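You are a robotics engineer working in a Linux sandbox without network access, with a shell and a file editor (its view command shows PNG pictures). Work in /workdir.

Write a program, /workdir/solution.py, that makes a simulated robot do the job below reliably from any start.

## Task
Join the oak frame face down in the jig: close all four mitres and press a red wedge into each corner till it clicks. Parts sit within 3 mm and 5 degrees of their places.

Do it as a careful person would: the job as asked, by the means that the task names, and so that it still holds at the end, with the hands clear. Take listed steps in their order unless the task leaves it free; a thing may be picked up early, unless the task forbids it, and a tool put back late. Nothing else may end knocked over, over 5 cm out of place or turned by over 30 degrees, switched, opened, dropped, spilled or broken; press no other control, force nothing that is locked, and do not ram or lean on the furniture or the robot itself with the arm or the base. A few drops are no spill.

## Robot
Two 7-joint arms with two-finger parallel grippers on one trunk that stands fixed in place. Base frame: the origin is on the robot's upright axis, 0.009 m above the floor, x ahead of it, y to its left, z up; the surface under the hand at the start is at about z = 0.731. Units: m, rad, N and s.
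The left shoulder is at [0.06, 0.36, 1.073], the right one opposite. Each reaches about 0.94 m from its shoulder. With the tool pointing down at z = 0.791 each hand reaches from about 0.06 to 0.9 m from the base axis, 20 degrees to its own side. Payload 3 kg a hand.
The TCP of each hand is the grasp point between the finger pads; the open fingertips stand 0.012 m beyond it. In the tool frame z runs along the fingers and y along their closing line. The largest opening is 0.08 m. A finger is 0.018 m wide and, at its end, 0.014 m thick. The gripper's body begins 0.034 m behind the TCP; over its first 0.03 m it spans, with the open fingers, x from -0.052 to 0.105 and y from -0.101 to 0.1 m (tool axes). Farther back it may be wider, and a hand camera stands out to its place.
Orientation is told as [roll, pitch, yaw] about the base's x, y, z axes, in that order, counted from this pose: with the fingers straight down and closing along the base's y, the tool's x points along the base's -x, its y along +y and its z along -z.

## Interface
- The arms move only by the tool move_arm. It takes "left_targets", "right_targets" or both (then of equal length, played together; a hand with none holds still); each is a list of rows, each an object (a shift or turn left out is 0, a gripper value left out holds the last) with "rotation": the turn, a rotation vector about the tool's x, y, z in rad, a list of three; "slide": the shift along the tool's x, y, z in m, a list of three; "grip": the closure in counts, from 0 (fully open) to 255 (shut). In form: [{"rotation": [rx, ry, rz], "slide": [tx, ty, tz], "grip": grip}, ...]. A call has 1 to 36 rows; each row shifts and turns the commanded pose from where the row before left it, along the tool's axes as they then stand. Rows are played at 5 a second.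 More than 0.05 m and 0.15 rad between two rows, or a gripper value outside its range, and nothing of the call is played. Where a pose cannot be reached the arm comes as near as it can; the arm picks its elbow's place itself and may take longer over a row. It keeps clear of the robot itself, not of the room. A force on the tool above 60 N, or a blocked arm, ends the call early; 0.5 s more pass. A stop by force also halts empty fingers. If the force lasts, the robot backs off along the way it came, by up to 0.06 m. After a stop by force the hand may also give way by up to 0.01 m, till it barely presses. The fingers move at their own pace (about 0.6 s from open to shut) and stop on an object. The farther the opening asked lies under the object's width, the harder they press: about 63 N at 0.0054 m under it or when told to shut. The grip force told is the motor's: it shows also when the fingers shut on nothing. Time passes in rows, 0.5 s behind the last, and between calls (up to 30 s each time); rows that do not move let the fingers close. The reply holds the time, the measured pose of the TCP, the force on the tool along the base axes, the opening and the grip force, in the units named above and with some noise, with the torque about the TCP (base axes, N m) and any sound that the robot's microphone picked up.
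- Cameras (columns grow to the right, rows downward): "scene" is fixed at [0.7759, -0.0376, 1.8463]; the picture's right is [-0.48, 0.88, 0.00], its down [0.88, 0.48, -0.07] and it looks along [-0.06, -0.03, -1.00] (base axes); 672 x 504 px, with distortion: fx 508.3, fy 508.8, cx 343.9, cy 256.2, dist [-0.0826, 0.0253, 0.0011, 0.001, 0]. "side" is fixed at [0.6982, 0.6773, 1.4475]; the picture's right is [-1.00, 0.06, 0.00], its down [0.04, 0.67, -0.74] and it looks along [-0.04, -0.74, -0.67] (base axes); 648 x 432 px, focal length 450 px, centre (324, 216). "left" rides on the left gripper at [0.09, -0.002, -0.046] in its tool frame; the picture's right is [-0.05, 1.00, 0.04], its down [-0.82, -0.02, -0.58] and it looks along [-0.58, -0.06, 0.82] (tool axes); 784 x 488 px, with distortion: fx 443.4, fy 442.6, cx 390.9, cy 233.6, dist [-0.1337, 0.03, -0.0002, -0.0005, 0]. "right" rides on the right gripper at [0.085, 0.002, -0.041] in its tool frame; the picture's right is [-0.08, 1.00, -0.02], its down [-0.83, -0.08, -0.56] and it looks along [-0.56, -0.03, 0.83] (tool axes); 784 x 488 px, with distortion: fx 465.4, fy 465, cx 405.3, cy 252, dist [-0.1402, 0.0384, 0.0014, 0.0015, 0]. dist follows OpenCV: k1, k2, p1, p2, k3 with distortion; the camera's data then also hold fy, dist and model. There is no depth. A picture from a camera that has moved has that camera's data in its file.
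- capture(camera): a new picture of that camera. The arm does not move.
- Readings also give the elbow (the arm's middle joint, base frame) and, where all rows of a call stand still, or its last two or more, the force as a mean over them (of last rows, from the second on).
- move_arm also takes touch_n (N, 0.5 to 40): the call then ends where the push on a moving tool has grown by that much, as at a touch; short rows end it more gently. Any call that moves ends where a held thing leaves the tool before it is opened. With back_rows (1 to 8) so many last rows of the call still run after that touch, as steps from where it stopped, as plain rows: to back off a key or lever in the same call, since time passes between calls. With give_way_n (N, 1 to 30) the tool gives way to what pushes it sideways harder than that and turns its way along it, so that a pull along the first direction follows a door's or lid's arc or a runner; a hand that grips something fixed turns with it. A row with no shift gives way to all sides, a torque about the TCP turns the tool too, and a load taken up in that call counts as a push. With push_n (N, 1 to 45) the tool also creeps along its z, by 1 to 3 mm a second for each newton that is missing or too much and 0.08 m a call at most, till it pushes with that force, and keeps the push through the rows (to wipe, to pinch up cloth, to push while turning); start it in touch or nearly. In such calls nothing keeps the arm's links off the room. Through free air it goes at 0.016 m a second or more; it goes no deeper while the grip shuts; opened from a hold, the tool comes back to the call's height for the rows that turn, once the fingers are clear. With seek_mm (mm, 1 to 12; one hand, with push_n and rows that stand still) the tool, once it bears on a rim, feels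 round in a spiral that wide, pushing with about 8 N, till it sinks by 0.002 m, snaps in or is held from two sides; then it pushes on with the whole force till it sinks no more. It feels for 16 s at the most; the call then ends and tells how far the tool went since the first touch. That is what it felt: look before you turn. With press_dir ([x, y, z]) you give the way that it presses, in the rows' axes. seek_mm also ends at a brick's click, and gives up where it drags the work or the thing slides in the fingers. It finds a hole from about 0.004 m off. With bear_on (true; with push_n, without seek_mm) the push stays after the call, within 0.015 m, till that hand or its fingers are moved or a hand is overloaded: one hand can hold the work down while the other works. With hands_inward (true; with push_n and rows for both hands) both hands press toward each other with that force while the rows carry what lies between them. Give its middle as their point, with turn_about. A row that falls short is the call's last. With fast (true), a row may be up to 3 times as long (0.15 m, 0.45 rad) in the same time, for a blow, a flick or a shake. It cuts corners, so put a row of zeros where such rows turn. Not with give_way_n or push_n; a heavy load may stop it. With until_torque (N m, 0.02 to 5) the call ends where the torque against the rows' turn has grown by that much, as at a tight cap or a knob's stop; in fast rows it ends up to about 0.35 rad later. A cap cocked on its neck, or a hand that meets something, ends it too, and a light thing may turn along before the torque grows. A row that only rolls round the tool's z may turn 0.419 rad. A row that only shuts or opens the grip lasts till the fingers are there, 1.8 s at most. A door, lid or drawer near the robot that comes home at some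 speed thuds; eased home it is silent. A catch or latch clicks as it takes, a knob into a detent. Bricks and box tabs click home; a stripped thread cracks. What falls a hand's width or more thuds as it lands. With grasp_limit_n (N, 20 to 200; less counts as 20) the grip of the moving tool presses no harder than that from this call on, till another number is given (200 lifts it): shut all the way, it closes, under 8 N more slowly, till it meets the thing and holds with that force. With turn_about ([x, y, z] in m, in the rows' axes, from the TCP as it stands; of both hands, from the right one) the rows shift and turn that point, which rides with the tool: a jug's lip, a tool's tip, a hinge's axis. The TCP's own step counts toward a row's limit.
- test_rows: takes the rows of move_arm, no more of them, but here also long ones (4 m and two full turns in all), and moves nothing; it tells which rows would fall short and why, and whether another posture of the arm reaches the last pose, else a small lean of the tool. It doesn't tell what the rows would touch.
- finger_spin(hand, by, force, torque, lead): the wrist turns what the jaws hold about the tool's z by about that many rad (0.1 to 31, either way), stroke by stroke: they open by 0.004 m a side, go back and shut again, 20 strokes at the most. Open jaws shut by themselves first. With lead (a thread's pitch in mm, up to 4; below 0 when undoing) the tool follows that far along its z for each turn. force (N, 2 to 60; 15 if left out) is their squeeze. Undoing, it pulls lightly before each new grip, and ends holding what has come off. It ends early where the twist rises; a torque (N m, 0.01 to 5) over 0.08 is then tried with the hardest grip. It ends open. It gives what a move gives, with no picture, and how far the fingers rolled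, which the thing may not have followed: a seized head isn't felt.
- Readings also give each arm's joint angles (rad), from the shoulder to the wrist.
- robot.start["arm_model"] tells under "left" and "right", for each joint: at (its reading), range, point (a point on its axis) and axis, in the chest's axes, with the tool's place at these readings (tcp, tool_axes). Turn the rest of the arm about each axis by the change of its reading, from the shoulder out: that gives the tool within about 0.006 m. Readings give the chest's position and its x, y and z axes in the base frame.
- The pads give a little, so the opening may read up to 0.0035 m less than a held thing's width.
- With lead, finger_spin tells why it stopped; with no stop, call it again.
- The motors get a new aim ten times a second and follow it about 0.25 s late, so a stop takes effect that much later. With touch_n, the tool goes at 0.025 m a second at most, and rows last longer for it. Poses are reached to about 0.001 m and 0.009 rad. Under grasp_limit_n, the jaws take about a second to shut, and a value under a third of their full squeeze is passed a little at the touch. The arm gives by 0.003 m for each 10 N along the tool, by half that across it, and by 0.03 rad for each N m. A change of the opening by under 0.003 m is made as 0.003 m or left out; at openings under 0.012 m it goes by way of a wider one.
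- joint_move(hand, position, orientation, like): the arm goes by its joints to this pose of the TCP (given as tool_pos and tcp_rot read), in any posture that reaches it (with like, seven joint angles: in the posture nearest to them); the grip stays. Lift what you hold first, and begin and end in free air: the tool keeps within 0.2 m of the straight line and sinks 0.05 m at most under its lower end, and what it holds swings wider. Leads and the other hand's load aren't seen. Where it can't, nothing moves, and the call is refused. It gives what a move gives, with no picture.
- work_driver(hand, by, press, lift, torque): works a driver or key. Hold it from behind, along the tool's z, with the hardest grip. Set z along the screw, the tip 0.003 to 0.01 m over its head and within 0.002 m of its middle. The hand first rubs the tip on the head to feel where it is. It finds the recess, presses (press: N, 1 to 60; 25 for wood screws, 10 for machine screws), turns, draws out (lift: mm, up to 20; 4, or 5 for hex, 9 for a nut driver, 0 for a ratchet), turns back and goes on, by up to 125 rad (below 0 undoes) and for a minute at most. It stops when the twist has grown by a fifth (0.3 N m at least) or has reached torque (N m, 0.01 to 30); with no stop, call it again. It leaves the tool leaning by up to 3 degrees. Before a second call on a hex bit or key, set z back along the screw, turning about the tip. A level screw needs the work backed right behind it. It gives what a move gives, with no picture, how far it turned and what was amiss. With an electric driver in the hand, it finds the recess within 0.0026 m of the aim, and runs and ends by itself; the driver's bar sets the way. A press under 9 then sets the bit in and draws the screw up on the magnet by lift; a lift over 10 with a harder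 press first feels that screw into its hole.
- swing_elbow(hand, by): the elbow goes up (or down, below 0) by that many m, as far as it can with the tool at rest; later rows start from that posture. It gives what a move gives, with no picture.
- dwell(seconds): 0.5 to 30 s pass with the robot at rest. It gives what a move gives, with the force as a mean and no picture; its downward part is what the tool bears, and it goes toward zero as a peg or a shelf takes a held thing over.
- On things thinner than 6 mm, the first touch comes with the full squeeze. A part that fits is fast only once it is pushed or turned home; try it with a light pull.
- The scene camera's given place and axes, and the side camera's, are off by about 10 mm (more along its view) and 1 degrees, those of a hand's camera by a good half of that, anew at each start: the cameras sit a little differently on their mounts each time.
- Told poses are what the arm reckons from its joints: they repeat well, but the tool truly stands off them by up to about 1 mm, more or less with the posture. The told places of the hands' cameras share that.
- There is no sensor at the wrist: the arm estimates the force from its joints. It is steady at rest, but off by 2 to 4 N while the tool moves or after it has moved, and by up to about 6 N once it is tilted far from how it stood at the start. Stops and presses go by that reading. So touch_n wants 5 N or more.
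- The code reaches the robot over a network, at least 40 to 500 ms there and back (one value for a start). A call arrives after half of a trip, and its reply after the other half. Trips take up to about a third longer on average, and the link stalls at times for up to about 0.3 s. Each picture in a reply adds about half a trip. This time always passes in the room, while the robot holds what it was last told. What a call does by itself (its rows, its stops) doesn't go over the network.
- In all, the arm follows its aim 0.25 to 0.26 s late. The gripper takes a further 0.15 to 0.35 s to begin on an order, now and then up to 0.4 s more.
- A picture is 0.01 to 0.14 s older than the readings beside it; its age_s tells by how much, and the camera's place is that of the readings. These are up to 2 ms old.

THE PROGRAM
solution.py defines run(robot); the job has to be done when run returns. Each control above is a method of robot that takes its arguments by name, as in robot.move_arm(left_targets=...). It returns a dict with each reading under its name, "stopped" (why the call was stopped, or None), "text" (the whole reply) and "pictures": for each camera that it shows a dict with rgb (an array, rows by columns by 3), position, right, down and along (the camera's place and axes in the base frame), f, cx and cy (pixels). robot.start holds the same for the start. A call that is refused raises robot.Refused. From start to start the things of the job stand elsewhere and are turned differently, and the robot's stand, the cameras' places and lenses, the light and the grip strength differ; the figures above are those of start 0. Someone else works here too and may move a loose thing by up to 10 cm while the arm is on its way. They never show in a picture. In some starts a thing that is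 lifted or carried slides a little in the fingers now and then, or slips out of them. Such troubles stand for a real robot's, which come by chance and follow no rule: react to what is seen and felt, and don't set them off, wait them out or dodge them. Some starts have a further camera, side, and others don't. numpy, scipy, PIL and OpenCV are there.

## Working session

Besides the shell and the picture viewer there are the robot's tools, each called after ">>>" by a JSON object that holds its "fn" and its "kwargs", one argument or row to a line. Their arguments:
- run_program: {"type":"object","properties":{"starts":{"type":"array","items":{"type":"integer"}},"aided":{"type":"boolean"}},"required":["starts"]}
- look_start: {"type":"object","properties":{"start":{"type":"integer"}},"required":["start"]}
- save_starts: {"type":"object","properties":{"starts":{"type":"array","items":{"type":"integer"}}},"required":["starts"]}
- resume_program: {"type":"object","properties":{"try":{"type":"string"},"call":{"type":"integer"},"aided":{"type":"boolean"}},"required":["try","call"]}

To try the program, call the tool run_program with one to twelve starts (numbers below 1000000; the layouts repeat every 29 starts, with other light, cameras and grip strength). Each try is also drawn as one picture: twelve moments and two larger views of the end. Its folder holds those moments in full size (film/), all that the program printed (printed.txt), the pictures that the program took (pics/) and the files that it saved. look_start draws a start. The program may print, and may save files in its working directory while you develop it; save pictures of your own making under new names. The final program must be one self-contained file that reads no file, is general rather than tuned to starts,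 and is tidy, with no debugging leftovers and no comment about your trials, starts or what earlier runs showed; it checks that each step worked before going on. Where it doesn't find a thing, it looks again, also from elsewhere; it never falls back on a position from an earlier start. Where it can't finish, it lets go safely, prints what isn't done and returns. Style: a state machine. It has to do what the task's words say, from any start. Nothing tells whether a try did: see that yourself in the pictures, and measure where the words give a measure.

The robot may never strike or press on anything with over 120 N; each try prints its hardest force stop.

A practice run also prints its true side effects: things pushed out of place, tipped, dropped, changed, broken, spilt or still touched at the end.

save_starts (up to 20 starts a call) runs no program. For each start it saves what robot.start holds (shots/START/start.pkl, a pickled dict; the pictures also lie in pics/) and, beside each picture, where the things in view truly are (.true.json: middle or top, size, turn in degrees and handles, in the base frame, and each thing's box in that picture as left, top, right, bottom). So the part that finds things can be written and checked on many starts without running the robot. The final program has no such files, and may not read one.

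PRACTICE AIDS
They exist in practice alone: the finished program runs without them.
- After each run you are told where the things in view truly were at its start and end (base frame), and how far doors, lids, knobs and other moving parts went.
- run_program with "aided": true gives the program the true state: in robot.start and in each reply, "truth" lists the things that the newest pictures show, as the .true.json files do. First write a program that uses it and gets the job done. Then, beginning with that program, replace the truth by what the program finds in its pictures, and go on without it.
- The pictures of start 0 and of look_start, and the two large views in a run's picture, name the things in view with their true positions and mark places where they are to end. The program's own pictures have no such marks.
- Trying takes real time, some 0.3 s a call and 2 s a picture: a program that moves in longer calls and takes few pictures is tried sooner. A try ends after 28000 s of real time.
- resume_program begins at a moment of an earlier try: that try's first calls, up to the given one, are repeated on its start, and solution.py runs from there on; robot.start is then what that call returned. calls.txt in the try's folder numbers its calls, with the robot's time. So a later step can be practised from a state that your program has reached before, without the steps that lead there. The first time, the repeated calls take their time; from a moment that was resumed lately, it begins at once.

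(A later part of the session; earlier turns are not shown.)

```bash
cd /workdir && cat src/50_plan.py
```

```text
# ---------------------------------------------------------------- planning

BOARD = 10 * MM
SIDE_HEIGHT = 22 * MM
RABBET_WALL = np.array([0, -3.5, 11]) * MM
FLIP = Pose(R=turn(X * np.pi))
ON_EDGE = [turn(axis * np.pi / 2) for axis in (X, -X, Y, -Y)]
WAYS_UP = [np.eye(3)], ON_EDGE, [FLIP.R]  # how a wedge may lie: upright, a quarter turn from it, a half turn
LEANS = np.radians([0, 10, -10, 20, -20, 28, -28, 36, 39, 42, 48])
FINGERTIPS = box(np.linspace(-9, 9, 13), np.linspace(-14, 14, 15), np.linspace(-8, 12, 21)) * MM


@lru_cache
def hand_points(gap, margin):
    """Points on the gripper's skin in tool axes, the fingers grown sideways by a margin."""
    wide, deep = np.linspace(-1, 1, 9), np.linspace(0, 1, 8)
    finger = np.vstack([box(wide * (9 * MM + margin), gap / 2 + deep * (14.5 * MM + margin), (TIP, 4 * MM, -4 * MM)),
                        box(wide * (11 * MM + margin), gap / 2 + deep * (25 * MM + margin), [-12 * MM])])
    body = box((-0.026, 0, 0.026), np.linspace(-0.104, 0.104, 21), [-0.032])
    fittings = [box([x], wide * 0.05, [z]) for x, z in ((-0.055, -0.042), (0.06, -0.04), (0.09, -0.04), (0.108, -0.054))]
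    return np.vstack([finger, finger * [1, -1, 1], body, *fittings])


def fingertips_at(point, R):
    """The tool pose that has the lowest edge of the shut fingertips at a point."""
    edge = -9 * MM * np.sign(round(R[2, 0], 3))
    return Pose(point - R @ [edge, 0, TIP], R)


def side_grips(side):
    """Ways to hold a side by its rabbet wall, as cost, tool pose in its frame and width. Best with an end in sight."""
    for yaw, lean, shift, depth in itertools.product((0, np.pi), (0, 0.14, -0.14, 0.28, -0.28, 0.43, -0.43),
                                                     np.array([0, 15, -15, 30, -30, 48, -48]) * MM, (11, 7.5)):
        R = attitude(yaw) @ turn(Y * lean)
        tip = (RABBET_WALL - Z * depth * MM + attitude(yaw)[:, 0] * shift) * side.scale + Z * 9 * MM * abs(np.sin(lean))
        cost = 5 * abs(lean) + abs(side.shape.half[0] - 0.075 - shift) / 0.05 + (11 - depth) / 3
        yield cost, Pose(tip - TIP * R[:, 2], R), 29 * MM * side.scale


def wedge_grips(wedge):
    """Ways to hold a wedge by two upright faces, as cost, tool pose in its frame and width. Best by its ends."""
    down = -wedge.pose.R[2]
    for closing in (X, -X, Y, -Y, Z, -Z):
        if abs(closing @ down) > 0.3:
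            continue
        along = unit(down - closing * (closing @ down))
        shifts = (0, 4, -4, 12.5, -12.5) if closing[1] and abs(down[2]) > 0.95 else (0, 4, -4)
        for lean, short, shift in itertools.product(np.radians([0, 10, -10, 20, -20, 28, -28, 38, 46]),
                                                    (-1.3, 0, 1.5, 3.2), shifts):
            if lean and abs(shift) > 4:
                continue
            R = np.column_stack([np.cross(closing, along), closing, along]) @ turn(Y * lean)
            cost = 5 * abs(lean) + (short + 1.3) ** 2 / 6 + abs(shift) / 5 + 1 - abs(closing[0])
            yield cost, Pose(R @ [shift * MM, 0, -short * MM - TIP], R), 2 * abs(closing) @ wedge.half


def landings(part, pose, tilts=()):
    """Where to let go of a part so that it comes to lie at a pose, as cost and pose. Tilted, it settles by itself."""
    twins = [Pose(R=turn(Z * yaw)) for yaw in ((0, np.pi) if part.shape is WEDGE else (0,))]
    up, ways = pose.R[2].round(), []
    for tilt in (0 * X, *(tilt for tilt in tilts if not tilt @ up)):
        edge = part.half * (np.cross(unit(tilt), up) - up)
        ways += [(8 * np.sqrt(norm(tilt)), pose @ Pose(edge, turn(tilt)) @ Pose(-edge) @ twin) for twin in twins]
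    return ways


class Ground:
    """The table's height and a map of where it is bare; anywhere else a board may lie on it."""

    CELL = 1.5 * MM

    def __init__(self, height):
        self.height = height
        self.points = lattice(np.arange(0.2, 1.15, self.CELL), np.arange(-0.75, 0.75, self.CELL), [height + BOARD])[:, :, 0]
        self.votes = np.zeros(self.points.shape[:2])

    def add(self, view):
        colour, seen = view.from_above(self.points)
        wooden = np.sign(cv2.medianBlur(warmth(colour), 5) - view.arm.wood)
        self.votes += seen * wooden / norm(self.points - view.pose.p) ** 4

    def holds(self, points):
        cells = np.round((points[:, :2] - self.points[0, 0, :2]) / self.CELL).astype(int)
        covered = self.votes[tuple(np.clip(cells, 0, np.array(self.votes.shape) - 1).T)] <= 0
        return points[:, 2] < self.height + np.where(covered, BOARD, MM)


@dataclass(eq=False)
class Place:
    """Where a part belongs in the jig, the part that is there, whether it is home, and the tries to settle it."""
    shape: Shape
    middle: tuple
    yaw: float
    part: Thing = None
    home: bool = False
    tries: int = 0

    @property
    def upside_down(self):
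        return self.part.pose.R[2, 2] < 0

    def pose(self, jig):
        return jig.pose @ Pose(np.array(self.middle) * MM * jig.scale, turn(Z * self.yaw))


@dataclass
class Carry:
    """A plan: an arm takes a part with a grip, its fingers at these gaps before and after, and brings it to a goal."""
    arm: Arm
    part: Thing
    grip: Pose
    width: float
    gaps: tuple
    goal: Pose


class Bench:
    """What is known of the table, the jig and the parts, and the ways in which the arms can get at them."""

    def __init__(self, arms, ground):
        self.arms, self.ground, self.jig = arms, ground, None
        self.seats = [Place(LONG, (0, -67, 11), 0), Place(LONG, (0, 67, 11), np.pi),
                      Place(SHORT, (92, 0, 11), np.pi / 2), Place(SHORT, (-92, 0, 11), -np.pi / 2)]
        self.pockets = [Place(WEDGE, (95 * x, 70 * y, 22), heading([x, -y])) for x in (1, -1) for y in (1, -1)]
        self.loose, self.laid_wedges, self.tried_grips = [], [], []

    def others(self, part=None):
        seated = [seat.part for seat in self.seats if seat.part]
        return [thing for thing in (self.jig, *self.loose, *seated) if thing is not part]

    def wedges(self):
        return [part for part in self.loose if part.shape is WEDGE] + [pocket.part for pocket in self.pockets if pocket.part]

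    def move_jig(self, jig):
        """Take a new measurement of the jig; what lies in it goes with it."""
        for place in self.seats + self.pockets:
            place.part = place.part and place.part.at(jig.pose @ self.jig.pose.inverse() @ place.part.pose)
        self.jig = jig

    def pocket_of(self, part):
        """The pocket in a closed mitre that a part has entered, or None."""
        for pocket in self.pockets if part.shape is WEDGE else ():
            mouth = pocket.pose(self.jig).p
            entered = norm((part.pose.p - mouth)[:2]) < 3 * MM and 1.5 * MM < mouth[2] - part.foot < 0.017
            if entered and all(seat.part for seat in self.next_to(pocket)):
                return pocket
        return None

    def next_to(self, place):
        """The two pockets at a seat's ends, or the two seats that meet at a pocket."""
        return [other for other in (self.seats if place in self.pockets else self.pockets)
                if np.dot(place.middle[:2], other.middle[:2]) > 0]

    def locked(self, seat):
        return any(pocket.home for pocket in self.next_to(seat))

    def distance(self, point):
        return min(norm(point - arm.shoulder) for arm in self.arms)

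    def riders(self, thing):
        """The loose parts that lie on a thing."""
        return [part for part in self.loose if part.foot > thing.foot + 4 * MM and thing.holds(part.edges - Z * 5 * MM).any()]

    def oriented(self, wedge):
        """A wedge looks the same either way up: take it to lie as it was laid there, or else the way that is handiest."""
        handiest = Z - 0.2 * unit(wedge.pose.p)
        top = next((pose.R[:, 2] for pose in reversed(self.laid_wedges) if norm(pose.p - wedge.pose.p) < 0.02), handiest)
        return wedge if wedge.pose.R[:, 2] @ top > 0 else wedge.at(wedge.pose @ FLIP)

    def missing(self, *shapes):
        """Whether a part of one of these shapes has still to be found."""
        empty = [place.shape for place in self.seats + self.pockets if not place.part]
        return any(empty.count(shape) > [part.shape for part in self.loose].count(shape) for shape in shapes)

    def free(self, points, part=None):
        return not any(thing.holds(points).any() for thing in (self.ground, *self.others(part)))

    def play(self, part, pose, grip, width):
        """The room that each finger has beside a part at a pose; 0 where the hand does not fit."""
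        for play in (5 * MM, 3.2 * MM, 2 * MM):
            points = (pose @ grip)(hand_points(width + 2 * play, play))
            if points[:, 2].min() > part.at(pose).foot + MM and self.free(points, part):
                return play
        return 0

    @staticmethod
    def strain(arm, tool, steepest=1.0):
        """How awkward a tool pose is for an arm; infinite out of reach, or if the tool leans more than that."""
        slack = arm.slack(tool) if -tool.R[2, 2] > np.cos(steepest) else -1
        return max(0, 1 - slack / 0.024) + 2 * max(0, -arm.side * tool.p[1]) if slack > 0 else np.inf

    def holds_on(self, part):
        """The ways to take hold of a part where it lies, the best grips first, as cost, arm, grip, width and play."""
        grips = wedge_grips(part) if part.shape is WEDGE else side_grips(part)
        for cost, grip, width in sorted(grips, key=lambda grip: grip[0]):
            able = [arm for arm in self.arms if self.strain(arm, part.pose @ grip) < np.inf]
            if able and (play := self.play(part, part.pose, grip, width)):
                yield from ((cost, arm, grip, width, play) for arm in able)

    def can_lift(self, part):
        return any(self.holds_on(part))

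    def plan_carry(self, part, holds, goals, steepest=1.0):
        """The easiest way to bring a part to one of the goals, with the tool leaning no more than that; or None."""
        least, plan = np.inf, None
        for cost, arm, grip, width, before in itertools.takewhile(lambda hold: hold[0] < least, holds):
            tool = part.pose @ grip
            tries = sum(norm(tool.p - old.p) < 0.01 and abs(tool.R[:, 1] @ old.R[:, 1]) > 0.9 for old in self.tried_grips)
            cost += 3 * tries + self.strain(arm, tool, steepest) + 7 * MM / before - 1.4
            for extra, goal in goals if cost < least else ():
                total = cost + extra + self.strain(arm, goal @ grip, steepest)
                after = self.play(part, goal, grip, width) if total < least else 0
                if after and (total := total + 7 * MM / after - 1.4) < least:
                    least, plan = total, Carry(arm, part, grip, width, (width + 2 * before, width + 2 * after), goal)
        return plan

    def plan_fit(self, part, place):
        """A way to bring a part to its place. A wedge is only started in its pocket; a far side may be rolled in."""
        pose = place.pose(self.jig)
        if part.shape is WEDGE:
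            started = pose.moved(Z * (part.half[2] - 3.5 * MM))
            return self.plan_carry(part, self.holds_on(part), landings(part, started), steepest=0.52)
        if self.free(part.at(pose.moved(Z * 3 * MM)).place(part.shape.points * [0.9, 0.8, 1]), part):
            tilts = [-X * tilt for tilt in (0.06, 0.12, 0.2, 0.28)]
            return self.plan_carry(part, self.holds_on(part), landings(part, pose, tilts))
        return None

    def spare_poses(self, part, count=32):
        """Poses on the bare table with room round them for a part, those between the arms first."""
        spots = box(self.jig.pose.p[0] + np.arange(-0.27, 0.1, 0.03), np.arange(-0.39, 0.4, 0.03), [self.ground.height])
        wide = np.maximum(part.half + 0.025, 0.045)
        area = box(np.arange(-wide[0], wide[0], 6 * MM), np.arange(-wide[1], wide[1], 6 * MM), [3 * MM])
        body = box(*[np.linspace(-0.11, 0.11, 15)] * 2, [0.02]) if part.shape is WEDGE else area[:0]
        spots = sorted(spots, key=lambda spot: norm(spot[:2] - (0.5, 0)) + 0.25 * (not self.free(spot + body, part)))
        poses = (Pose(spot, turn(Z * yaw)) for spot in spots for yaw in np.radians([90, -90, 0, 180, 45, -45, 135, -135]))
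        roomy = (pose for pose in poses if pose(area)[:, 0].min() > self.jig.pose.p[0] - 0.3 and self.free(pose(area), part))
        return list(itertools.islice(roomy, count))

    def plan_aside(self, part, place):
        """A way to lay a part on the bare table such that it can go on to a place."""
        if part.shape is WEDGE:
            return self.plan_righting(part, WAYS_UP)
        holds = list(self.holds_on(part))
        for spot in self.spare_poses(part) if holds else ():
            pose = spot.moved(Z * part.half[2])
            plan = self.plan_carry(part, holds, landings(part, pose))
            if plan and (place.shape is not part.shape or self.when_at(part, pose, self.plan_fit, place)):
                return plan
        return None

    def plan_righting(self, wedge, ways_up):
        """A way to lay a wedge on the bare table: upright, or else such that it can be tipped nearer to upright."""
        holds = list(self.holds_on(wedge))
        spots = self.spare_poses(wedge) if holds else ()
        tilts = [axis * tilt for axis in (X, -X, Y, -Y) for tilt in (0.2, 0.4)]
        for rank, attitudes in enumerate(ways_up):
            for spot, R in itertools.product(spots, [R for R in attitudes if R[2] @ wedge.pose.R[2] > -0.3]):
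                pose = spot @ Pose(Z * (abs(R[2]) @ wedge.half), R)
                plan = self.plan_carry(wedge, holds, landings(wedge, pose, () if abs(R[2, 0]) > 0.5 else tilts))
                if plan and (rank == 0 or self.when_at(wedge, pose, self.plan_righting, ways_up[:rank])):
                    return plan
        return None

    @staticmethod
    def when_at(part, pose, question, *details):
        """The answer to a question about a part, were it at another pose."""
        true_pose, part.pose = part.pose, pose
        answer = question(part, *details)
        part.pose = true_pose
        return answer

    def plan_touch(self, part, *points):
        """An arm and its poses that put the shut fingertips on these points of a part's upper face; or None."""
        arms = sorted(self.arms, key=lambda arm: norm(points[0] - arm.aim.p))
        for lean, arm in itertools.product(LEANS, arms):
            for yaw in yaw_and_lean(arm.aim.R)[0] + np.array(sorted(range(-11, 13), key=abs)) * np.pi / 12:
                poses = [fingertips_at(point, attitude(yaw) @ turn(Y * lean)) for point in points]
                if all(arm.slack(pose) > 4 * MM and self.free(pose(hand_points(0, 2 * MM)) + Z * 2 * MM, part)
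                       for pose in poses):
                    return arm, poses
        return None

    def plan_push(self, part, shift, offset=np.zeros(3)):
        """An arm and its two poses that push a part by a shift, or a good stretch of it, with the shut fingertips."""
        way, square = unit(shift), np.radians([0, 180, 90, -90])
        marks = np.linspace(-4 * MM, norm(shift), 3 + int(norm(shift) / 0.008))
        for askew, height, lean, yaw in itertools.product((0, 0.25, -0.25, 0.5, -0.5), (0, 0.4 * part.half[2]), LEANS, square):
            inside = fingertips_at(part.pose.p + offset + Z * height, attitude(heading(way) + yaw + askew) @ turn(Y * lean))
            back = 0.128
            for step in 0.064 / 2 ** np.arange(10):
                back += step if part.holds(inside(FINGERTIPS) - way * back).any() else -step
            for arm in self.arms:
                poses = list(itertools.takewhile(
                    lambda pose: arm.slack(pose, 0.14) > -5 * MM and self.free(pose(hand_points(0, 2 * MM)), part),
                    (inside.moved(way * (mark - back)) for mark in marks)))
                if poses and marks[len(poses) - 1] >= min(marks[-1], 0.012):
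                    return arm, poses[0], poses[-1]
        return None

    def plan_shove(self, part):
        """A push that brings a part that cannot be gripped to where it can; or None."""
        turns = np.radians([90, -90, 0, 180, 60, -60, 120, -120, 30, -30, 150, -150])
        for share, bearing, distance in itertools.product((0, 0.5, -0.5), turns, (0.02, 0.04, 0.06, 0.09, 0.12, 0.16)):
            way, across, _ = turn(Z * (heading(part.pose.R[:, 0]) + bearing)).T
            clear = all(self.free(part.edges + Z * 3 * MM + way * t * distance, part) for t in np.linspace(0.2, 1.2, 12))
            if clear and self.when_at(part, part.pose.moved(way * 0.8 * distance), self.can_lift):
                if push := self.plan_push(part, way * distance, across * share * np.ptp(part.corners @ across) / 2):
                    return push
        return None
```

```bash
cd /workdir && sed -n 1,300p src/60_job.py
```

```text
# ---------------------------------------------------------------- the job

ROUGH_TABLE = 0.74
HEADROOM = 0.062
HOVER = 0.055
MOST_SETBACKS, MOST_SEARCHES, MOST_STEPS = 16, 4, 70
CALIBRATION_VIEWS = [(-2.3, 0, 0.2), (-1.6, 0.3, 0.3), (-0.8, 0.6, 0.28), (-0.8, 0, 0.19), (0, 0.3, 0.34),
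                     (0.8, 0.6, 0.19), (0.8, 0, 0.28), (1.6, 0.4, 0.3), (2.3, 0, 0.2)]  # roll, tilt, distance
PRESSES = (15, 24, 31, 37, 42, 47, 52, 56, 60, 66)
LOOKOUTS = [(0.04, 0.28), (0.18, 0.32), (-0.14, 0.32), (-0.16, 0.05), (0.16, 0.05), (0.04, 0.45)]  # from the jig


class Job:
    """The state machine. A state is a method that does one step, checks it and returns the next state."""

    def __init__(self, robot):
        self.robot = robot
        self.arms = [Arm(robot, "left"), Arm(robot, "right")]
        self.table = ROUGH_TABLE
        self.bench = self.rough_jig = self.focus = None
        self.place = self.mouth = self.carry = self.push = None
        self.holding = False
        self.setbacks = self.searches = self.steps = 0

    def run(self):
        state = self.find_jig
        while state:
            log("==", state.__name__)  # DEV
            try:
                state = state()
            except (Setback, self.robot.Refused) as trouble:
                print(f"{state.__name__}: {trouble}")
                log("!!", trouble)  # DEV
                self.setbacks += 1
                state = None if state == self.leave else self.recover if self.setbacks < MOST_SETBACKS else self.leave
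        undone = self.undone()
        print("Not done: " + "; ".join(undone) if undone else "The frame is joined and all four wedges are home.")

    def undone(self):
        if not self.bench:
            return ["the jig was not found, so nothing was joined"]
        return [f"the {place.shape.name} at {place.middle[:2]} mm in the jig"
                for place in self.bench.seats + self.bench.pockets if not place.home]

    # ---- moving and looking

    def go(self, arm, goal):
        """Bring a hand to a pose or above it, with the other arm out of the way."""
        for other in self.arms:
            if other is not arm:
                self.cross(other, other.rest)
        self.cross(arm, goal)

    def cross(self, arm, goal):
        """Travel just high enough for the hand and its load to clear what lies on the table."""
        points = hand_points(OPEN, 0)
        if self.holding and arm is self.carry.arm:
            points = np.vstack([points, self.carry.part.at(self.carry.grip.inverse()).corners])
        level = self.table + HEADROOM - min((points @ pose.R[2]).min() for pose in [arm.aim, *arm.path(goal, 0.05, 0.2)])
        if arm.aim.p[2] < level - 2 * MM and not arm.move(arm.aim.moved(Z * (level - arm.aim.p[2]))):
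            raise Setback(f"the {arm.name} hand could not rise")
        arm.travel(goal.moved(Z * max(0, level - goal.p[2])))

    def look_at(self, target, distance, base=0.0, along=None, arms=None):
        """Pictures of a target from above: one, or two from places a base apart. None if no hand gets there."""
        def awkwardness(choice):
            arm, pose = choice
            camera = pose.R @ arm.mount.R
            askew = 0 if along is None else 1 - abs(camera[:, 0] @ along)
            roll = abs(arm.posture(pose)[2] - arm.posture(arm.aim)[2])
            return 2 * np.arccos(-camera[2, 2]) + 2 * askew + 0.15 * roll + norm(pose.p - arm.aim.p)

        choices = [(arm, arm.viewpoint(target, distance, yaw, tilt)) for arm in arms or self.arms
                   for yaw in np.arange(16) * np.pi / 8 for tilt in (-0.1, 0.2, 0.5, 0.8)]
        for arm, pose in sorted(choices, key=awkwardness):
            step = pose.R @ arm.mount.R @ [0.45, 0.22, 0] * base
            poses = [pose.moved(step), pose.moved(-step)] if base else [pose]
            if all(arm.slack(pose) > 0.012 and pose.p[2] > self.table + HEADROOM + TIP for pose in poses):
                return [self.look_from(arm, pose) for pose in poses]
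        return []

    def look_from(self, arm, pose):
        self.go(arm, pose)
        view = arm.look()
        if self.bench:
            self.bench.ground.add(view)
        return view

    def lower(self, arm, *poses):
        """Come down through poses, the last part of the way by touch. Gives how far above the last one it ended."""
        if not arm.move(Pose([*poses[0].p[:2], poses[-1].p[2] + 0.026], poses[0].R)):
            raise Setback(f"the {arm.name} hand stopped on its way down")
        arm.move(*poses, step=2.5 * MM, touch_n=8)
        log("   lowered", (arm.tool.p - poses[-1].p) * 1000, np.degrees(rotvec(arm.tool.R @ poses[-1].R.T)))  # DEV
        return arm.tool.p[2] - poses[-1].p[2]

    def let_go(self):
        arm = self.carry.arm
        arm.grip(self.carry.gaps[1])
        self.holding = False
        arm.move(arm.aim.moved(Z * 0.03), step=0.01)

    def point_at(self, part, *points):
        """Bring shut fingertips above the first of some points on a part. Gives the arm and its pose for each."""
        touch = self.bench.plan_touch(part, *points)
        if not touch:
            raise Setback(f"no hand can press on the {part.shape.name}")
        arm, poses = touch
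        if arm.aim.differs(poses[0], 0.06, 0.2):
            self.go(arm, poses[0])
        arm.move(poses[0].moved(Z * 0.022), gap=0, rest=2)
        return arm, *poses

    def press(self, part, point, forces):
        """Press on a part with one force after another, easing off any pull to the side. True if it clicked."""
        arm, pose = self.point_at(part, point)
        clicks, idle = arm.clicks, arm.force
        arm.move(pose.moved(-Z * 0.012), step=2 * MM, touch_n=8)
        for force in forces:
            if arm.clicks > clicks or not arm.move(arm.aim.moved((arm.force - idle - Z * force) * GIVE), step=1.5 * MM, rest=2):
                break
            log("   press", force, (arm.tool.p - pose.p) * 1000, arm.force - idle, arm.clicks - clicks)  # DEV
        arm.move(arm.tool, pose.moved(Z * 0.03), step=0.008)
        return arm.clicks > clicks

    def stands_proud(self, pocket):
        """Feel, lightly, whether the wedge in a pocket rests on its catch, a little above the wood beside it."""
        bench = self.bench
        mouth = pocket.pose(bench.jig).p
        wall = min((seat.part.place(RABBET_WALL) for seat in bench.next_to(pocket)), key=bench.distance)
        arm, on_wood, on_wedge = self.point_at(pocket.part, mouth + unit(wall - mouth) * 0.032, mouth)
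        clicks = arm.clicks
        arm.move(on_wood.moved(-Z * 0.012), step=2 * MM, touch_n=8)
        arm.move(arm.tool.moved(-Z * 2 * MM), rest=2)
        wood = arm.tool.p[2]
        arm.move(on_wood.moved(Z * 0.016), on_wedge.moved(Z * 0.016), step=0.01, rest=1)
        arm.move(Pose([*on_wedge.p[:2], wood - 1.3 * MM], on_wedge.R), step=1.5 * MM, rest=2, touch_n=10)
        height = arm.tool.p[2] - wood
        log("   proud %.1f wood %.1f" % (height * 1000, (wood - on_wood.p[2]) * 1000))  # DEV
        arm.move(on_wedge.moved(Z * 0.03), step=0.01)
        pocket.home = arm.clicks > clicks
        return height > 0.5 * MM

    def nudge(self, arm, start, end):
        """Push with the shut fingertips from one pose to another, stopping at anything that resists."""
        self.go(arm, start)
        arm.grip(0)
        if self.lower(arm, start) < 2 * MM:
            arm.move(end, step=2.5 * MM, touch_n=9)
            log("   nudged", (arm.tool.p - end.p) * 1000, (end.p - start.p) * 1000)  # DEV
        back = arm.aim.moved(unit(start.p - end.p) * 3 * MM)
        arm.move(back, back.moved(Z * 0.04), step=0.01)

    # ---- measuring

    def parts_near(self, spot, along=None, arms=None):
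        """From close by: the sides that lie along a line through a spot or, with no line, the wedge there."""
        scale = self.bench.jig.scale
        if along is None:
            views = self.look_at(spot, 0.17, 0.08, arms=arms) or self.look_at(spot, 0.26, 0.1, arms=arms)
            return [wedge] if views and (wedge := find_wedge(views, spot, scale)) else []
        views = self.look_at(spot, 0.27, 0.1, along, arms)
        sides = find_sides(views, spot[2] - SIDE_HEIGHT / 2, scale) if views else []
        sides = [side for side in sides if side.support > 0.42
                 and np.mean([view.shows(view.project(side.edges)) for view in views]) > (0.7 if norm(side.pose.p - spot) < 0.025 else 0.9)]
        return sides + [wedge for side in sides for wedge in wedges_in(side)]

    def adopt(self, parts):
        """Take note of parts that are new: as loose, or as started in a pocket."""
        bench = self.bench
        for part in parts:
            part = bench.oriented(part) if part.shape is WEDGE else part
            if pocket := bench.pocket_of(part):
                pocket.part = pocket.part or part
            elif not any(overlap(part, other) for other in bench.others(bench.jig)):
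                log("   adopt", desc(part), terr(part))  # DEV
                bench.loose.append(part)

    def measure_jig(self, arms=None):
        """Fit the jig anew and see which of its seats have a side in them. Sides that a wedge locks stay as they are."""
        bench = self.bench
        views = self.look_at(bench.jig.pose.p, 0.32, 0.13, bench.jig.pose.R[:, 0], arms)
        if not views:
            raise Setback("no hand can look at the jig")
        jig = fit(bench.jig, views, spread(2, 2, 0.05, 1), bench.others(bench.jig))
        log("   jig", desc(jig), terr(jig))  # DEV
        if jig.support < 0.35:
            jig = find_jig(views, self.table, MM)
        if jig is None:
            self.rough_jig = None
            raise Setback("the jig is not where it was")
        bench.move_jig(jig)
        for seat in itertools.filterfalse(bench.locked, bench.seats):
            self.measure_seat(seat)

    def measure_seat(self, seat):
        """See in the jig's latest views whether a side is home in a seat, or nearly so."""
        bench, views = self.bench, self.bench.jig.views
        due = Thing(seat.shape, seat.pose(bench.jig), bench.jig.scale)
        side = fit(due, views, spread(0.7, 0.3, 0.01, 0.4), bench.others(seat.part), search=False)
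        askew = fit(due, views, spread(2, 4, 1.5, 1), bench.others(seat.part))
        gain = askew.support - side.support  # DEV
        side = askew if askew.support > side.support + 0.14 else side
        there, offsets = is_oak(side), side.corners - due.corners
        if there:  # DEV
            log("   seat", desc(side.at(due.pose.inverse() @ side.pose)), norm(offsets).max() * 1000, gain)  # DEV
        seat.home = there and norm(offsets).max() < 1.8 * MM
        near = there and norm(offsets).max() < 0.012 and (offsets @ due.pose.R[:, 1]).min() > -3 * MM
        seat.part = due if seat.home else side if near and seat.tries < 2 else None
        if seat.part:
            bench.loose = [part for part in bench.loose if not overlap(part, side)]
        for pocket in () if seat.part else bench.next_to(seat):
            pocket.part = None

    def measure_pocket(self, arm):
        """Fit the mouth of the pocket that is to be filled, from close by."""
        due = Thing(POCKET, self.place.pose(self.bench.jig), self.bench.jig.scale)
        views = self.look_at(due.pose.p, 0.16, 0.08, arms=[arm])
        self.mouth = fit(due, views, spread(0.8, 0.5, 0.01, 0.5)) if views else due
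        log("   pocket", desc(self.mouth.at(due.pose.inverse() @ self.mouth.pose)))  # DEV
        if self.mouth.support < 0.35:
            raise Setback("the pocket is not where it should be")

    def update_grip(self, view):
        """See whether the load has slid in the fingers, and allow for it."""
        carry = self.carry
        held, view = carry.part.at(carry.grip.inverse()), view.within(carry.arm.tool)
        seen = fit(held, [view], spread(3, 2, 3, 0.3) * [1, 0.1, 1, 0.1, 1, 1, 0])
        slid = held.at(held.pose.moved((seen.pose.p - held.pose.p) * (X + Z), rotvec(seen.pose.R @ held.pose.R.T) * Y))
        log("   held %.2f" % seen.support, (seen.pose.p - held.pose.p) * 1000, np.degrees(rotvec(seen.pose.R @ held.pose.R.T)), terr(held.at(carry.arm.tool @ held.pose), carry.arm.tool.R))  # DEV
        if seen.support > 0.3 and norm(slid.corners - held.corners).max() > 1.2 * MM:
            carry.grip = slid.pose.inverse()
            log("   SLID")  # DEV

    # ---- states

    def find_jig(self):
        """Find the jig roughly: with the fixed cameras, else with those on the hands."""
        for arm in self.arms:
            self.cross(arm, arm.rest)
        fixed = (View(self.robot.capture(camera=name)["pictures"][name])
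                 for name in ("scene", "side") if name in self.robot.start["pictures"])
        moving = (view for x, y in itertools.product((0.7, 0.55), (0, 0.2, -0.2))
                  for view in self.look_at(np.array([x, y, self.table]), 0.42, along=Y))
        for view in itertools.chain(fixed, moving) if self.setbacks % 2 == 0 else moving:
            if jig := find_jig([view], self.table, 1.5 * MM):
                self.rough_jig, self.focus = jig.pose, jig.pose.p
                return self.fit_jig if self.bench else self.calibrate
        raise Setback("the jig is not in sight")

    def calibrate(self):
        """Settle how the cameras sit on the hands, and the table's height."""
        views, heights = [], []
        for arm in self.arms:
            middle = np.append(self.focus[:2] + (-0.15 - 0.02 * (self.setbacks % 3), 0.1 * arm.side), self.table)
            yaw = heading(middle - arm.shoulder) - arm.side * np.pi / 4
            poses = [arm.viewpoint(middle, distance, yaw + roll, tilt) for roll, tilt, distance in CALIBRATION_VIEWS]
            own = [self.look_from(arm, pose) for pose in poses if arm.slack(pose) > 0]
            arm.correction, arm.wood, height = calibrate(own, middle)
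            views += own
            heights.append(height)
        self.table = np.mean(heights)
        self.bench = Bench(self.arms, Ground(self.table))
        for view in views:
            self.bench.ground.add(view)
        return self.fit_jig

    def fit_jig(self):
        """Measure the jig's place and size from close by."""
        views = self.look_at(np.append(self.rough_jig.p[:2], self.table), 0.35, 0.13, self.rough_jig.R[:, 0])
        jig = views and find_jig(views, self.table, MM)
        if not jig:
            self.rough_jig = None
            raise Setback("the jig is not where it seemed to be")
        log("   jig", desc(jig), terr(jig))  # DEV
        self.bench.move_jig(jig)
        return self.survey

    def survey(self):
        """Look over the table, starting where the last trouble was, till every part is accounted for."""
        bench, height = self.bench, self.table + BOARD + 0.012 * (self.setbacks % 3 == 2)
        drift = turn(Z * 2.4 * self.setbacks) @ X * 0.03
        around = [bench.jig.pose.p + drift + (x, y * side, 0) for x, y in LOOKOUTS for side in (-1, 1)]
        for target in [self.focus] * (self.steps > 0) + around:
            for view in self.look_at(np.append(target[:2], height), 0.4, along=Y) if bench.missing(LONG, SHORT, WEDGE) else ():
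                for side in find_sides([view], height, bench.jig.scale) if bench.missing(LONG, SHORT) else ():
                    if bench.missing(LONG, SHORT) and not any(overlap(side, other) for other in bench.others(bench.jig)):
                        self.adopt(self.parts_near(side.pose.p, side.pose.R[:, 0]))
                for blob in red_blobs(view, height + 5 * MM):
                    ray = view.hit(middle_of(blob), self.table + np.linspace(0, 0.05, 12)[:, None])
                    known = any(norm(ray - wedge.pose.p).min() < 0.01 for wedge in bench.wedges())
                    if bench.missing(WEDGE) and not known:
                        self.adopt(self.parts_near(ray[4]))
        return self.choose

    def choose(self):
        """Decide on the next step. The sides come first. No wedge is pressed till all four rest on their catches,
        because one that is upside down sinks past its catch and only comes out with a side that is still free."""
        bench = self.bench
        self.steps += 1
```

```bash
cd /workdir && sed -n 300,560p src/60_job.py; cat dev/mk.sh dev/head.py dev/tail.py dev/lg.sh
```

```text
        self.steps += 1
        if self.steps > MOST_STEPS:
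            return self.leave
        for self.place in bench.seats:
            if self.place.part and not self.place.home:
                return self.settle_side
        seats = [seat for seat in bench.seats if not seat.part]
        if not seats and (state := self.choose_way_out()):
            return state
        places = seats or [pocket for pocket in bench.pockets if not pocket.part]
        if places and self.searches < MOST_SEARCHES:
            if state := self.choose_part(places):
                self.searches = 0
                return state
            self.searches += 1
            bench.loose.clear()
            raise Setback(f"no {places[0].shape.name} is in sight and within reach")
        for self.place in () if seats else sorted(bench.pockets, key=lambda pocket: pocket.tries):
            if self.place.part and not self.place.home and not self.place.upside_down and self.place.tries < 5:
                return self.press_wedge
        return self.check_frame

    def choose_way_out(self):
        """Plan to lift out a side that carries an upside-down wedge with it, and as few others as may be."""
        bench = self.bench
        for seat in sorted(bench.seats, key=lambda seat: sum(bool(pocket.part) for pocket in bench.next_to(seat))):
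            pockets = [pocket for pocket in bench.next_to(seat) if pocket.part]
            if any(pocket.upside_down for pocket in pockets) and not bench.locked(seat):
                if carry := bench.plan_aside(seat.part, seat):
                    bench.laid_wedges += [carry.goal @ seat.part.pose.inverse() @ pocket.part.pose for pocket in pockets]
                    bench.loose.append(seat.part)
                    seat.part, seat.home = None, False
                    self.carry, self.place = carry, None
                    return self.pick
        return None

    def choose_part(self, places):
        """Plan to fill one of the places, the farthest first; failing that, to bring a part into a better position."""
        bench = self.bench
        places.sort(key=lambda place: -bench.distance(place.pose(bench.jig).p))
        parts = sorted(bench.loose, key=lambda part: (norm(part.pose.p - self.focus) > 0.03, bench.distance(part.pose.p)))
        pairs = [(part, place) for place in (places if any(seat.home for seat in bench.seats) else places[:1])
                 for part in parts if part.shape is place.shape and not bench.riders(part)]
        awkward = [rider for part in parts for rider in bench.riders(part)]
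        awkward += [part for part in parts if part.shape is places[0].shape and part.pose.R[2, 2] < 0.7]
        on_jig = [(part, places[0]) for part in bench.riders(bench.jig)]
        for planner, candidates in ((bench.plan_aside, [(part, places[0]) for part in awkward]),
                                    (bench.plan_fit, pairs), (bench.plan_aside, pairs + on_jig)):
            for part, place in candidates:
                if carry := planner(part, place):
                    self.carry, self.place = carry, place if planner == bench.plan_fit else None
                    return self.sight_place if self.place else self.pick
        for part in dict(pairs + on_jig):
            if not bench.can_lift(part) and (push := bench.plan_shove(part)):
                self.push = push
                bench.loose.remove(part)
                return self.shove
        return None

    def sight_place(self):
        """Measure the place with the hand that is to fill it, so that the hand's own errors cancel."""
        carry, before = self.carry, self.place.pose(self.bench.jig)
        if carry.part.shape is WEDGE:
            self.measure_pocket(carry.arm)
        elif self.bench.jig.views[0].arm is not carry.arm:
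            self.measure_jig([carry.arm])
        carry.goal = before.inverse() @ carry.goal
        return self.pick if carry.part in self.bench.loose and not self.place.part else self.choose

    def pick(self):
        bench, carry = self.bench, self.carry
        arm, part = carry.arm, carry.part
        log("   plan", arm.name, desc(part), "grip", carry.grip.p * 1000, np.degrees(yaw_and_lean(carry.grip.R)[1]), np.array(carry.gaps) * 1000, desc(part.at(carry.goal)))  # DEV
        bench.loose.remove(part)
        self.focus = part.pose.p
        views = part.views
        if not views or views[0].arm is not arm:
            views = self.look_at(part.pose.p, 0.17 + part.half[0], 0.09, part.pose.R[:, 0], [arm]) or views
        self.go(arm, (part.pose @ carry.grip).moved(Z * HOVER))
        arm.grip(carry.gaps[0])
        view = arm.look()
        carry.part = part = fit(part, [*views, view], spread(1, 1.5, 0.1, 0.5, 0.3 * MM / part.half[0]), bench.others())
        log("   hover %.2f" % fit(part, [view], spread(0.3, 0.3, 0.3, 0.3), bench.others(), search=False).support, desc(part), terr(part))  # DEV
        if fit(part, [view], spread(0.3, 0.3, 0.3, 0.3), bench.others(), search=False).support < 0.33:
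            raise Setback(f"the {part.shape.name} is not where it was")
        tool = part.pose @ carry.grip
        bench.tried_grips.append(tool)
        if self.lower(arm, tool.moved(unit(Z - tool.R[:, 1] * tool.R[2, 1]) * 0.015), tool) > 1.5 * MM:
            raise Setback(f"the fingers met something beside the {part.shape.name}")
        carry.grip = carry.grip.moved(carry.grip.R @ (tool.local(arm.tool.p) * [1, 0, 1]))
        arm.grip(0)
        if not -4.5 * MM < arm.gap - carry.width < 1.5 * MM:
            arm.grip(max(carry.gaps[0], arm.gap + 5 * MM))
            raise Setback(f"the fingers missed the {part.shape.name}")
        self.holding = True
        if self.place is None:
            return self.lay_aside
        return self.start_wedge if part.shape is WEDGE else self.lay_side

    def bring(self, pose):
        """Carry the load to above a pose and see how it lies in the fingers."""
        carry = self.carry
        self.go(carry.arm, (pose @ carry.grip).moved(Z * 0.045))
        self.focus = pose.p
        view = carry.arm.look()
        if carry.arm.gap < carry.width - 5 * MM:
            raise Setback(f"the {carry.part.shape.name} slipped from the fingers")
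        if carry.part.shape is not WEDGE:
            self.update_grip(view)
        else:  # DEV
            log("   heldw", terr(carry.part.at(carry.arm.tool @ carry.grip.inverse()), carry.arm.tool.R))  # DEV
        return view

    def lay_side(self):
        """Lower a side into its seat, a little outside of it while it passes its neighbours' mitres."""
        bench, carry, seat = self.bench, self.carry, self.place
        goal = seat.pose(bench.jig) @ carry.goal
        way = np.array([(0, -4, 17.5), (0, 0.4, 16), (0, 0.4, 7), (0, 0, 0)]) * MM * bench.jig.scale
        for shift in (0, 1, -1.5, 2):
            self.bring(goal)
            arm, tool = carry.arm, goal @ carry.grip
            if self.lower(arm, *(tool.moved(goal.R @ (offset + X * shift * MM)) for offset in way)) < 0.012:
                break
        else:
            raise Setback(f"the {seat.shape.name} does not go into its seat")
        arm.grip(min(carry.gaps[1], carry.width + 4 * MM + 0.016 * abs(goal.R[2, 1])))
        self.holding = False
        flat = seat.pose(bench.jig)
        pad = np.sort(flat.local(tool(box((-9 * MM, 9 * MM), (-arm.gap / 2, arm.gap / 2), [TIP])))[:, 1])[2]
        arm.move(tool, tool.moved(-flat.R[:, 1] * (pad - 11 * MM * bench.jig.scale + 0.5 * MM)), step=2.5 * MM, touch_n=8)
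        log("   pushed", (arm.tool.p - tool.p) @ flat.R * 1000, pad * 1000 - 11 * bench.jig.scale + 0.5)  # DEV
        clear = Pose(arm.aim.p + flat.R @ [0, 2.5 * MM, 2 * MM], tool.R)
        arm.move(clear, clear.moved(Z * 0.043), step=0.008, gap=carry.gaps[1])
        seat.tries = 0
        self.measure_jig([arm])
        if not seat.part:
            raise Setback(f"the {seat.shape.name} does not lie true in its seat")
        return self.choose

    def settle_side(self):
        """Bring home a side that is nearly in its seat: press down its high end, or push it out against the bars."""
        bench, seat, side = self.bench, self.place, self.place.part
        flat = seat.pose(bench.jig)
        high = max(side.place(RABBET_WALL - Y * 5 * MM + np.outer((-0.6, 0.6), X) * side.shape.half), key=lambda end: end[2])
        self.focus = side.pose.p
        seat.tries += 1
        if flat.local(high)[2] > side.half[2] + 1.5 * MM:
            self.press(side, high, (15, 15))
        elif push := bench.plan_push(side, -flat.R[:, 1] * (abs(flat.local(side.pose.p)[1]) + 0.7 * MM)):
            self.nudge(*push)
        self.measure_jig()
        return self.survey

    def start_wedge(self):
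        """Set a wedge into the mouth of its pocket; if it lands on the rim, feel round for the mouth."""
        carry, arm = self.carry, self.carry.arm
        view = self.bring(self.mouth.pose @ carry.goal)
        mouth = fit(self.mouth, [*self.mouth.views, view], spread(0.5, 0.5, 0.01, 0.3), search=False)
        log("   mouth %.2f" % fit(mouth, [view], spread(0.3, 0.3, 0.1, 0.3), search=False).support, (mouth.pose.p - self.mouth.pose.p) * 1000)  # DEV
        if fit(mouth, [view], spread(0.3, 0.3, 0.1, 0.3), search=False).support < 0.2:
            raise Setback("the pocket is not where it was")
        tool = mouth.pose @ carry.goal @ carry.grip
        if self.lower(arm, tool) > 1.2 * MM:
            arm.move(rest=3, push_n=8, seek_mm=4, press_dir=(-tool.R[2]).tolist())
            log("   SEEK", (arm.tool.p - tool.p) * 1000)  # DEV
        if arm.tool.p[2] > tool.p[2] + 1.8 * MM:
            raise Setback("the wedge does not go into its pocket")
        self.let_go()
        self.place.part, self.place.tries = carry.part.at(mouth.pose.moved(-Z * carry.part.half[2])), 0
        return self.feel_wedge

    def feel_wedge(self):
        """Check that a started wedge rests on its catch. One that lies deeper is tried at once."""
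        return self.choose if self.stands_proud(self.place) or self.place.home else self.press_wedge

    def press_wedge(self):
        """Press a started wedge down with the shut fingertips, harder each time, till it clicks."""
        pocket, wedge = self.place, self.place.part
        self.focus = pocket.pose(self.bench.jig).p
        pocket.home = self.press(wedge, self.focus, PRESSES if pocket.tries else PRESSES[:-2])
        pocket.tries += 1
        if pocket.home:
            return self.choose
        if not is_red(wedge, self.look_at(self.focus, 0.2, 0.08)):
            pocket.part = None
        elif not self.stands_proud(pocket) and not pocket.home:
            pocket.part = wedge.at(wedge.pose @ FLIP)
            self.bench.laid_wedges.append(pocket.part.pose)
        raise Setback("a wedge did not click")

    def lay_aside(self):
        """Ease the load out from where it lies and put it down on the bare table, to be taken up anew."""
        carry = self.carry
        carry.arm.move(carry.arm.aim.moved(Z * 0.024), step=2.5 * MM, touch_n=15)
        self.bring(carry.goal)
        self.lower(carry.arm, carry.goal @ carry.grip)
        self.let_go()
        if carry.part.shape is WEDGE:
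            self.bench.laid_wedges.append(carry.goal)
            self.adopt(self.parts_near(carry.goal.p))
        else:
            self.adopt(self.parts_near(carry.goal.p, carry.goal.R[:, 0]))
            self.measure_jig()
        return self.survey

    def shove(self):
        """Push a part that cannot be gripped into the open."""
        self.focus = self.push[-1].p
        self.nudge(*self.push)
        self.setbacks += 1
        return self.survey

    def check_frame(self):
        """A last look: four sides in their seats and a wedge in each corner."""
        bench = self.bench
        self.measure_jig()
        for pocket in bench.pockets:
            pocket.home = pocket.home and (is_red(pocket.part, bench.jig.views)
                                           or is_red(pocket.part, self.look_at(pocket.part.pose.p, 0.2, 0.08)))
        for seat in filter(bench.locked, bench.seats):
            self.measure_seat(seat)
        return self.leave

    def recover(self):
        """Put back what is held, lift the hands, and take stock again."""
        if self.holding:
            carry, self.focus = self.carry, self.carry.arm.tool.p
            carry.arm.grip(0)
            if carry.arm.gap > 4 * MM:
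                self.bring(carry.part.pose)
                self.lower(carry.arm, carry.part.pose @ carry.grip)
            carry.gaps = carry.gaps[::-1]
            self.let_go()
        if not (self.rough_jig and self.bench and self.bench.jig):
            return self.find_jig
        self.measure_jig()
        return self.survey

    def leave(self):
        """Set down what is still held and take both hands away."""
        if self.holding:
            arm = self.carry.arm
            arm.move(Pose([*arm.aim.p[:2], self.table + TIP], arm.aim.R), step=3 * MM, touch_n=8)
            self.let_go()
        for arm in sorted(self.arms, key=lambda arm: arm.aim.p[2]):
            self.cross(arm, arm.rest)
        return None


def run(robot):
    Job(robot).run()
#!/bin/bash
# mk.sh dev | final
cd /workdir
if [ "$1" = final ]; then cat src/*.py | grep -v '# DEV$' > solution.py; else cat src/*.py dev/head.py dev/tail.py > solution.py; fi
python -m py_compile solution.py && wc -l solution.py
import pickle, time
np.set_printoptions(suppress=True,linewidth=220,precision=2)
_LOG=open('log.txt','w')
def log(*a): print(*a,file=_LOG,flush=True)
def desc(t): return '%s p=%s rpy=%s s=%.4f sup=%.2f'%(t.shape.name,t.pose.p*1000,Rotation.from_matrix(t.pose.R).as_euler('xyz',degrees=True),t.scale,t.support)
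def from_truth(t,scale):
    n=t['name']; yaw=np.radians(t['yaw'])
    if 'jig' in n: return Thing(JIG,Pose(np.array(t['centre'])+[0,0,.001],turn(Z*yaw)),scale)
    if 'wedge' in n: return Thing(WEDGE,Pose(t['centre'],turn(Z*(yaw+np.pi/4))),scale)
    if 'oak' in n: return Thing(LONG if 'long' in n else SHORT,Pose(t['centre'],turn(Z*yaw)),scale)
class Spy:
    def __init__(s,r): s.r=r; s.start=r.start; s.Refused=r.Refused; s.pics=[]; s.n=0; s.last=r.start; s.truth=r.start.get('truth')
    def __getattr__(s,k):
        f=getattr(s.r,k)
        def call(**kw):
            d=f(**kw); s.n+=1
            if 'truth' in d: s.truth=d['truth']
            if k=='capture':
                s.pics.append(dict(n=s.n,cam=kw['camera'],pic=d['pictures'][kw['camera']],truth=d.get('truth'),read={a:b for a,b in s.last.items() if a not in('pictures','truth','arm_model')}))
                log('  #%d capture %s -> pic %d'%(s.n,kw['camera'],len(s.pics)-1))
            elif 't' in d:
                s.last=d
                h='left' if 'left_targets' in kw or kw.get('hand')=='left' else 'right'
                ex={a:b for a,b in d.items() if (a not in s.r.start or a=='heard') and 'allow' not in a and 'mean' not in a and a!='truth' and 'stopped' not in a}
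                log('  #%d t=%.1f %s %s'%(s.n,d['t'],k[:4],h[0]),len(kw.get(h+'_targets',())),{a:b for a,b in kw.items() if 'targets' not in a and k!='joint_move'} or '','p',np.array(d[h+'_tool_pos'])*1000,'r',np.degrees(d[h+'_tcp_rot']),'F',d.get(h+'_mean force',d[h+'_contact_force']),'E',np.round(np.array(d[h+'_elbow'])*1000),'gap %.1f %.0fN'%(d[h+'_finger_gap']*1000,d[h+'_finger_force']),(d['stopped'] or '').replace('the force on the tool changed by as much as was asked; the commanded pose now lies on the row\'s line, as far along as the tool got','TOUCH'),ex or '')
            else: log('  #%d'%s.n,k,d.get('text'))
            return d
        return call
    def dump(s,**extra): pickle.dump(dict(pics=s.pics,**extra),open('log.pkl','wb'))

def terr(f,R=np.eye(3)):
    tr=SPY.truth
    if not tr: return ''
    T=[t for t in (from_truth(u,f.scale) for u in tr) if t and t.shape is f.shape]
    if not T: return ''
    t=min(T,key=lambda t:norm(t.pose.p-f.pose.p)); sym=2*np.pi if 'side' in f.shape.name else np.pi
    return 'err %s'%np.r_[(f.pose.p-t.pose.p)@R*1000,np.degrees((heading(f.pose.R[:,0])-heading(t.pose.R[:,0])+sym/2)%sym-sym/2)].round(1)
def run(robot):
    global SPY
    SPY=Spy(robot); t0=time.time(); c0=time.process_time()
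    try:
        job=Job(SPY); job.run()
    finally:
        print('calls %d pics %d t=%.0f real %.0f cpu %.0f'%(SPY.n,len(SPY.pics),SPY.last['t'],time.time()-t0,time.process_time()-c0))
        SPY.dump(**{a.name:(a.correction.p,a.correction.R,job.table,a.wood) for a in job.arms})
#!/bin/bash
# lg.sh RUN : compact story of a log
grep -n -v '^  #' /workdir/runs/$1/log.txt | grep -vE ':(== (choose|sight_place|survey|pick|recover|lay_side|start_wedge|feel_wedge|press_wedge)|   (jig|seat|pocket|mouth|hover|lowered)|calib|jig guess|wedge 0)' | sed -E 's/ s=[0-9.]+//g; s/  +/ /g; s/\[ /[/g; s/(\.[0-9])[0-9]/\1/g' | cut -c1-${2:-170}
```

```bash
cd /workdir && dev/mk.sh dev && cp -r src bak/src_025 && df -h /workdir | tail -1 && du -sh runs
```

```text
1649 solution.py
/dev/vda        252G  8.8G   73G  11% /
6.9G	runs
```

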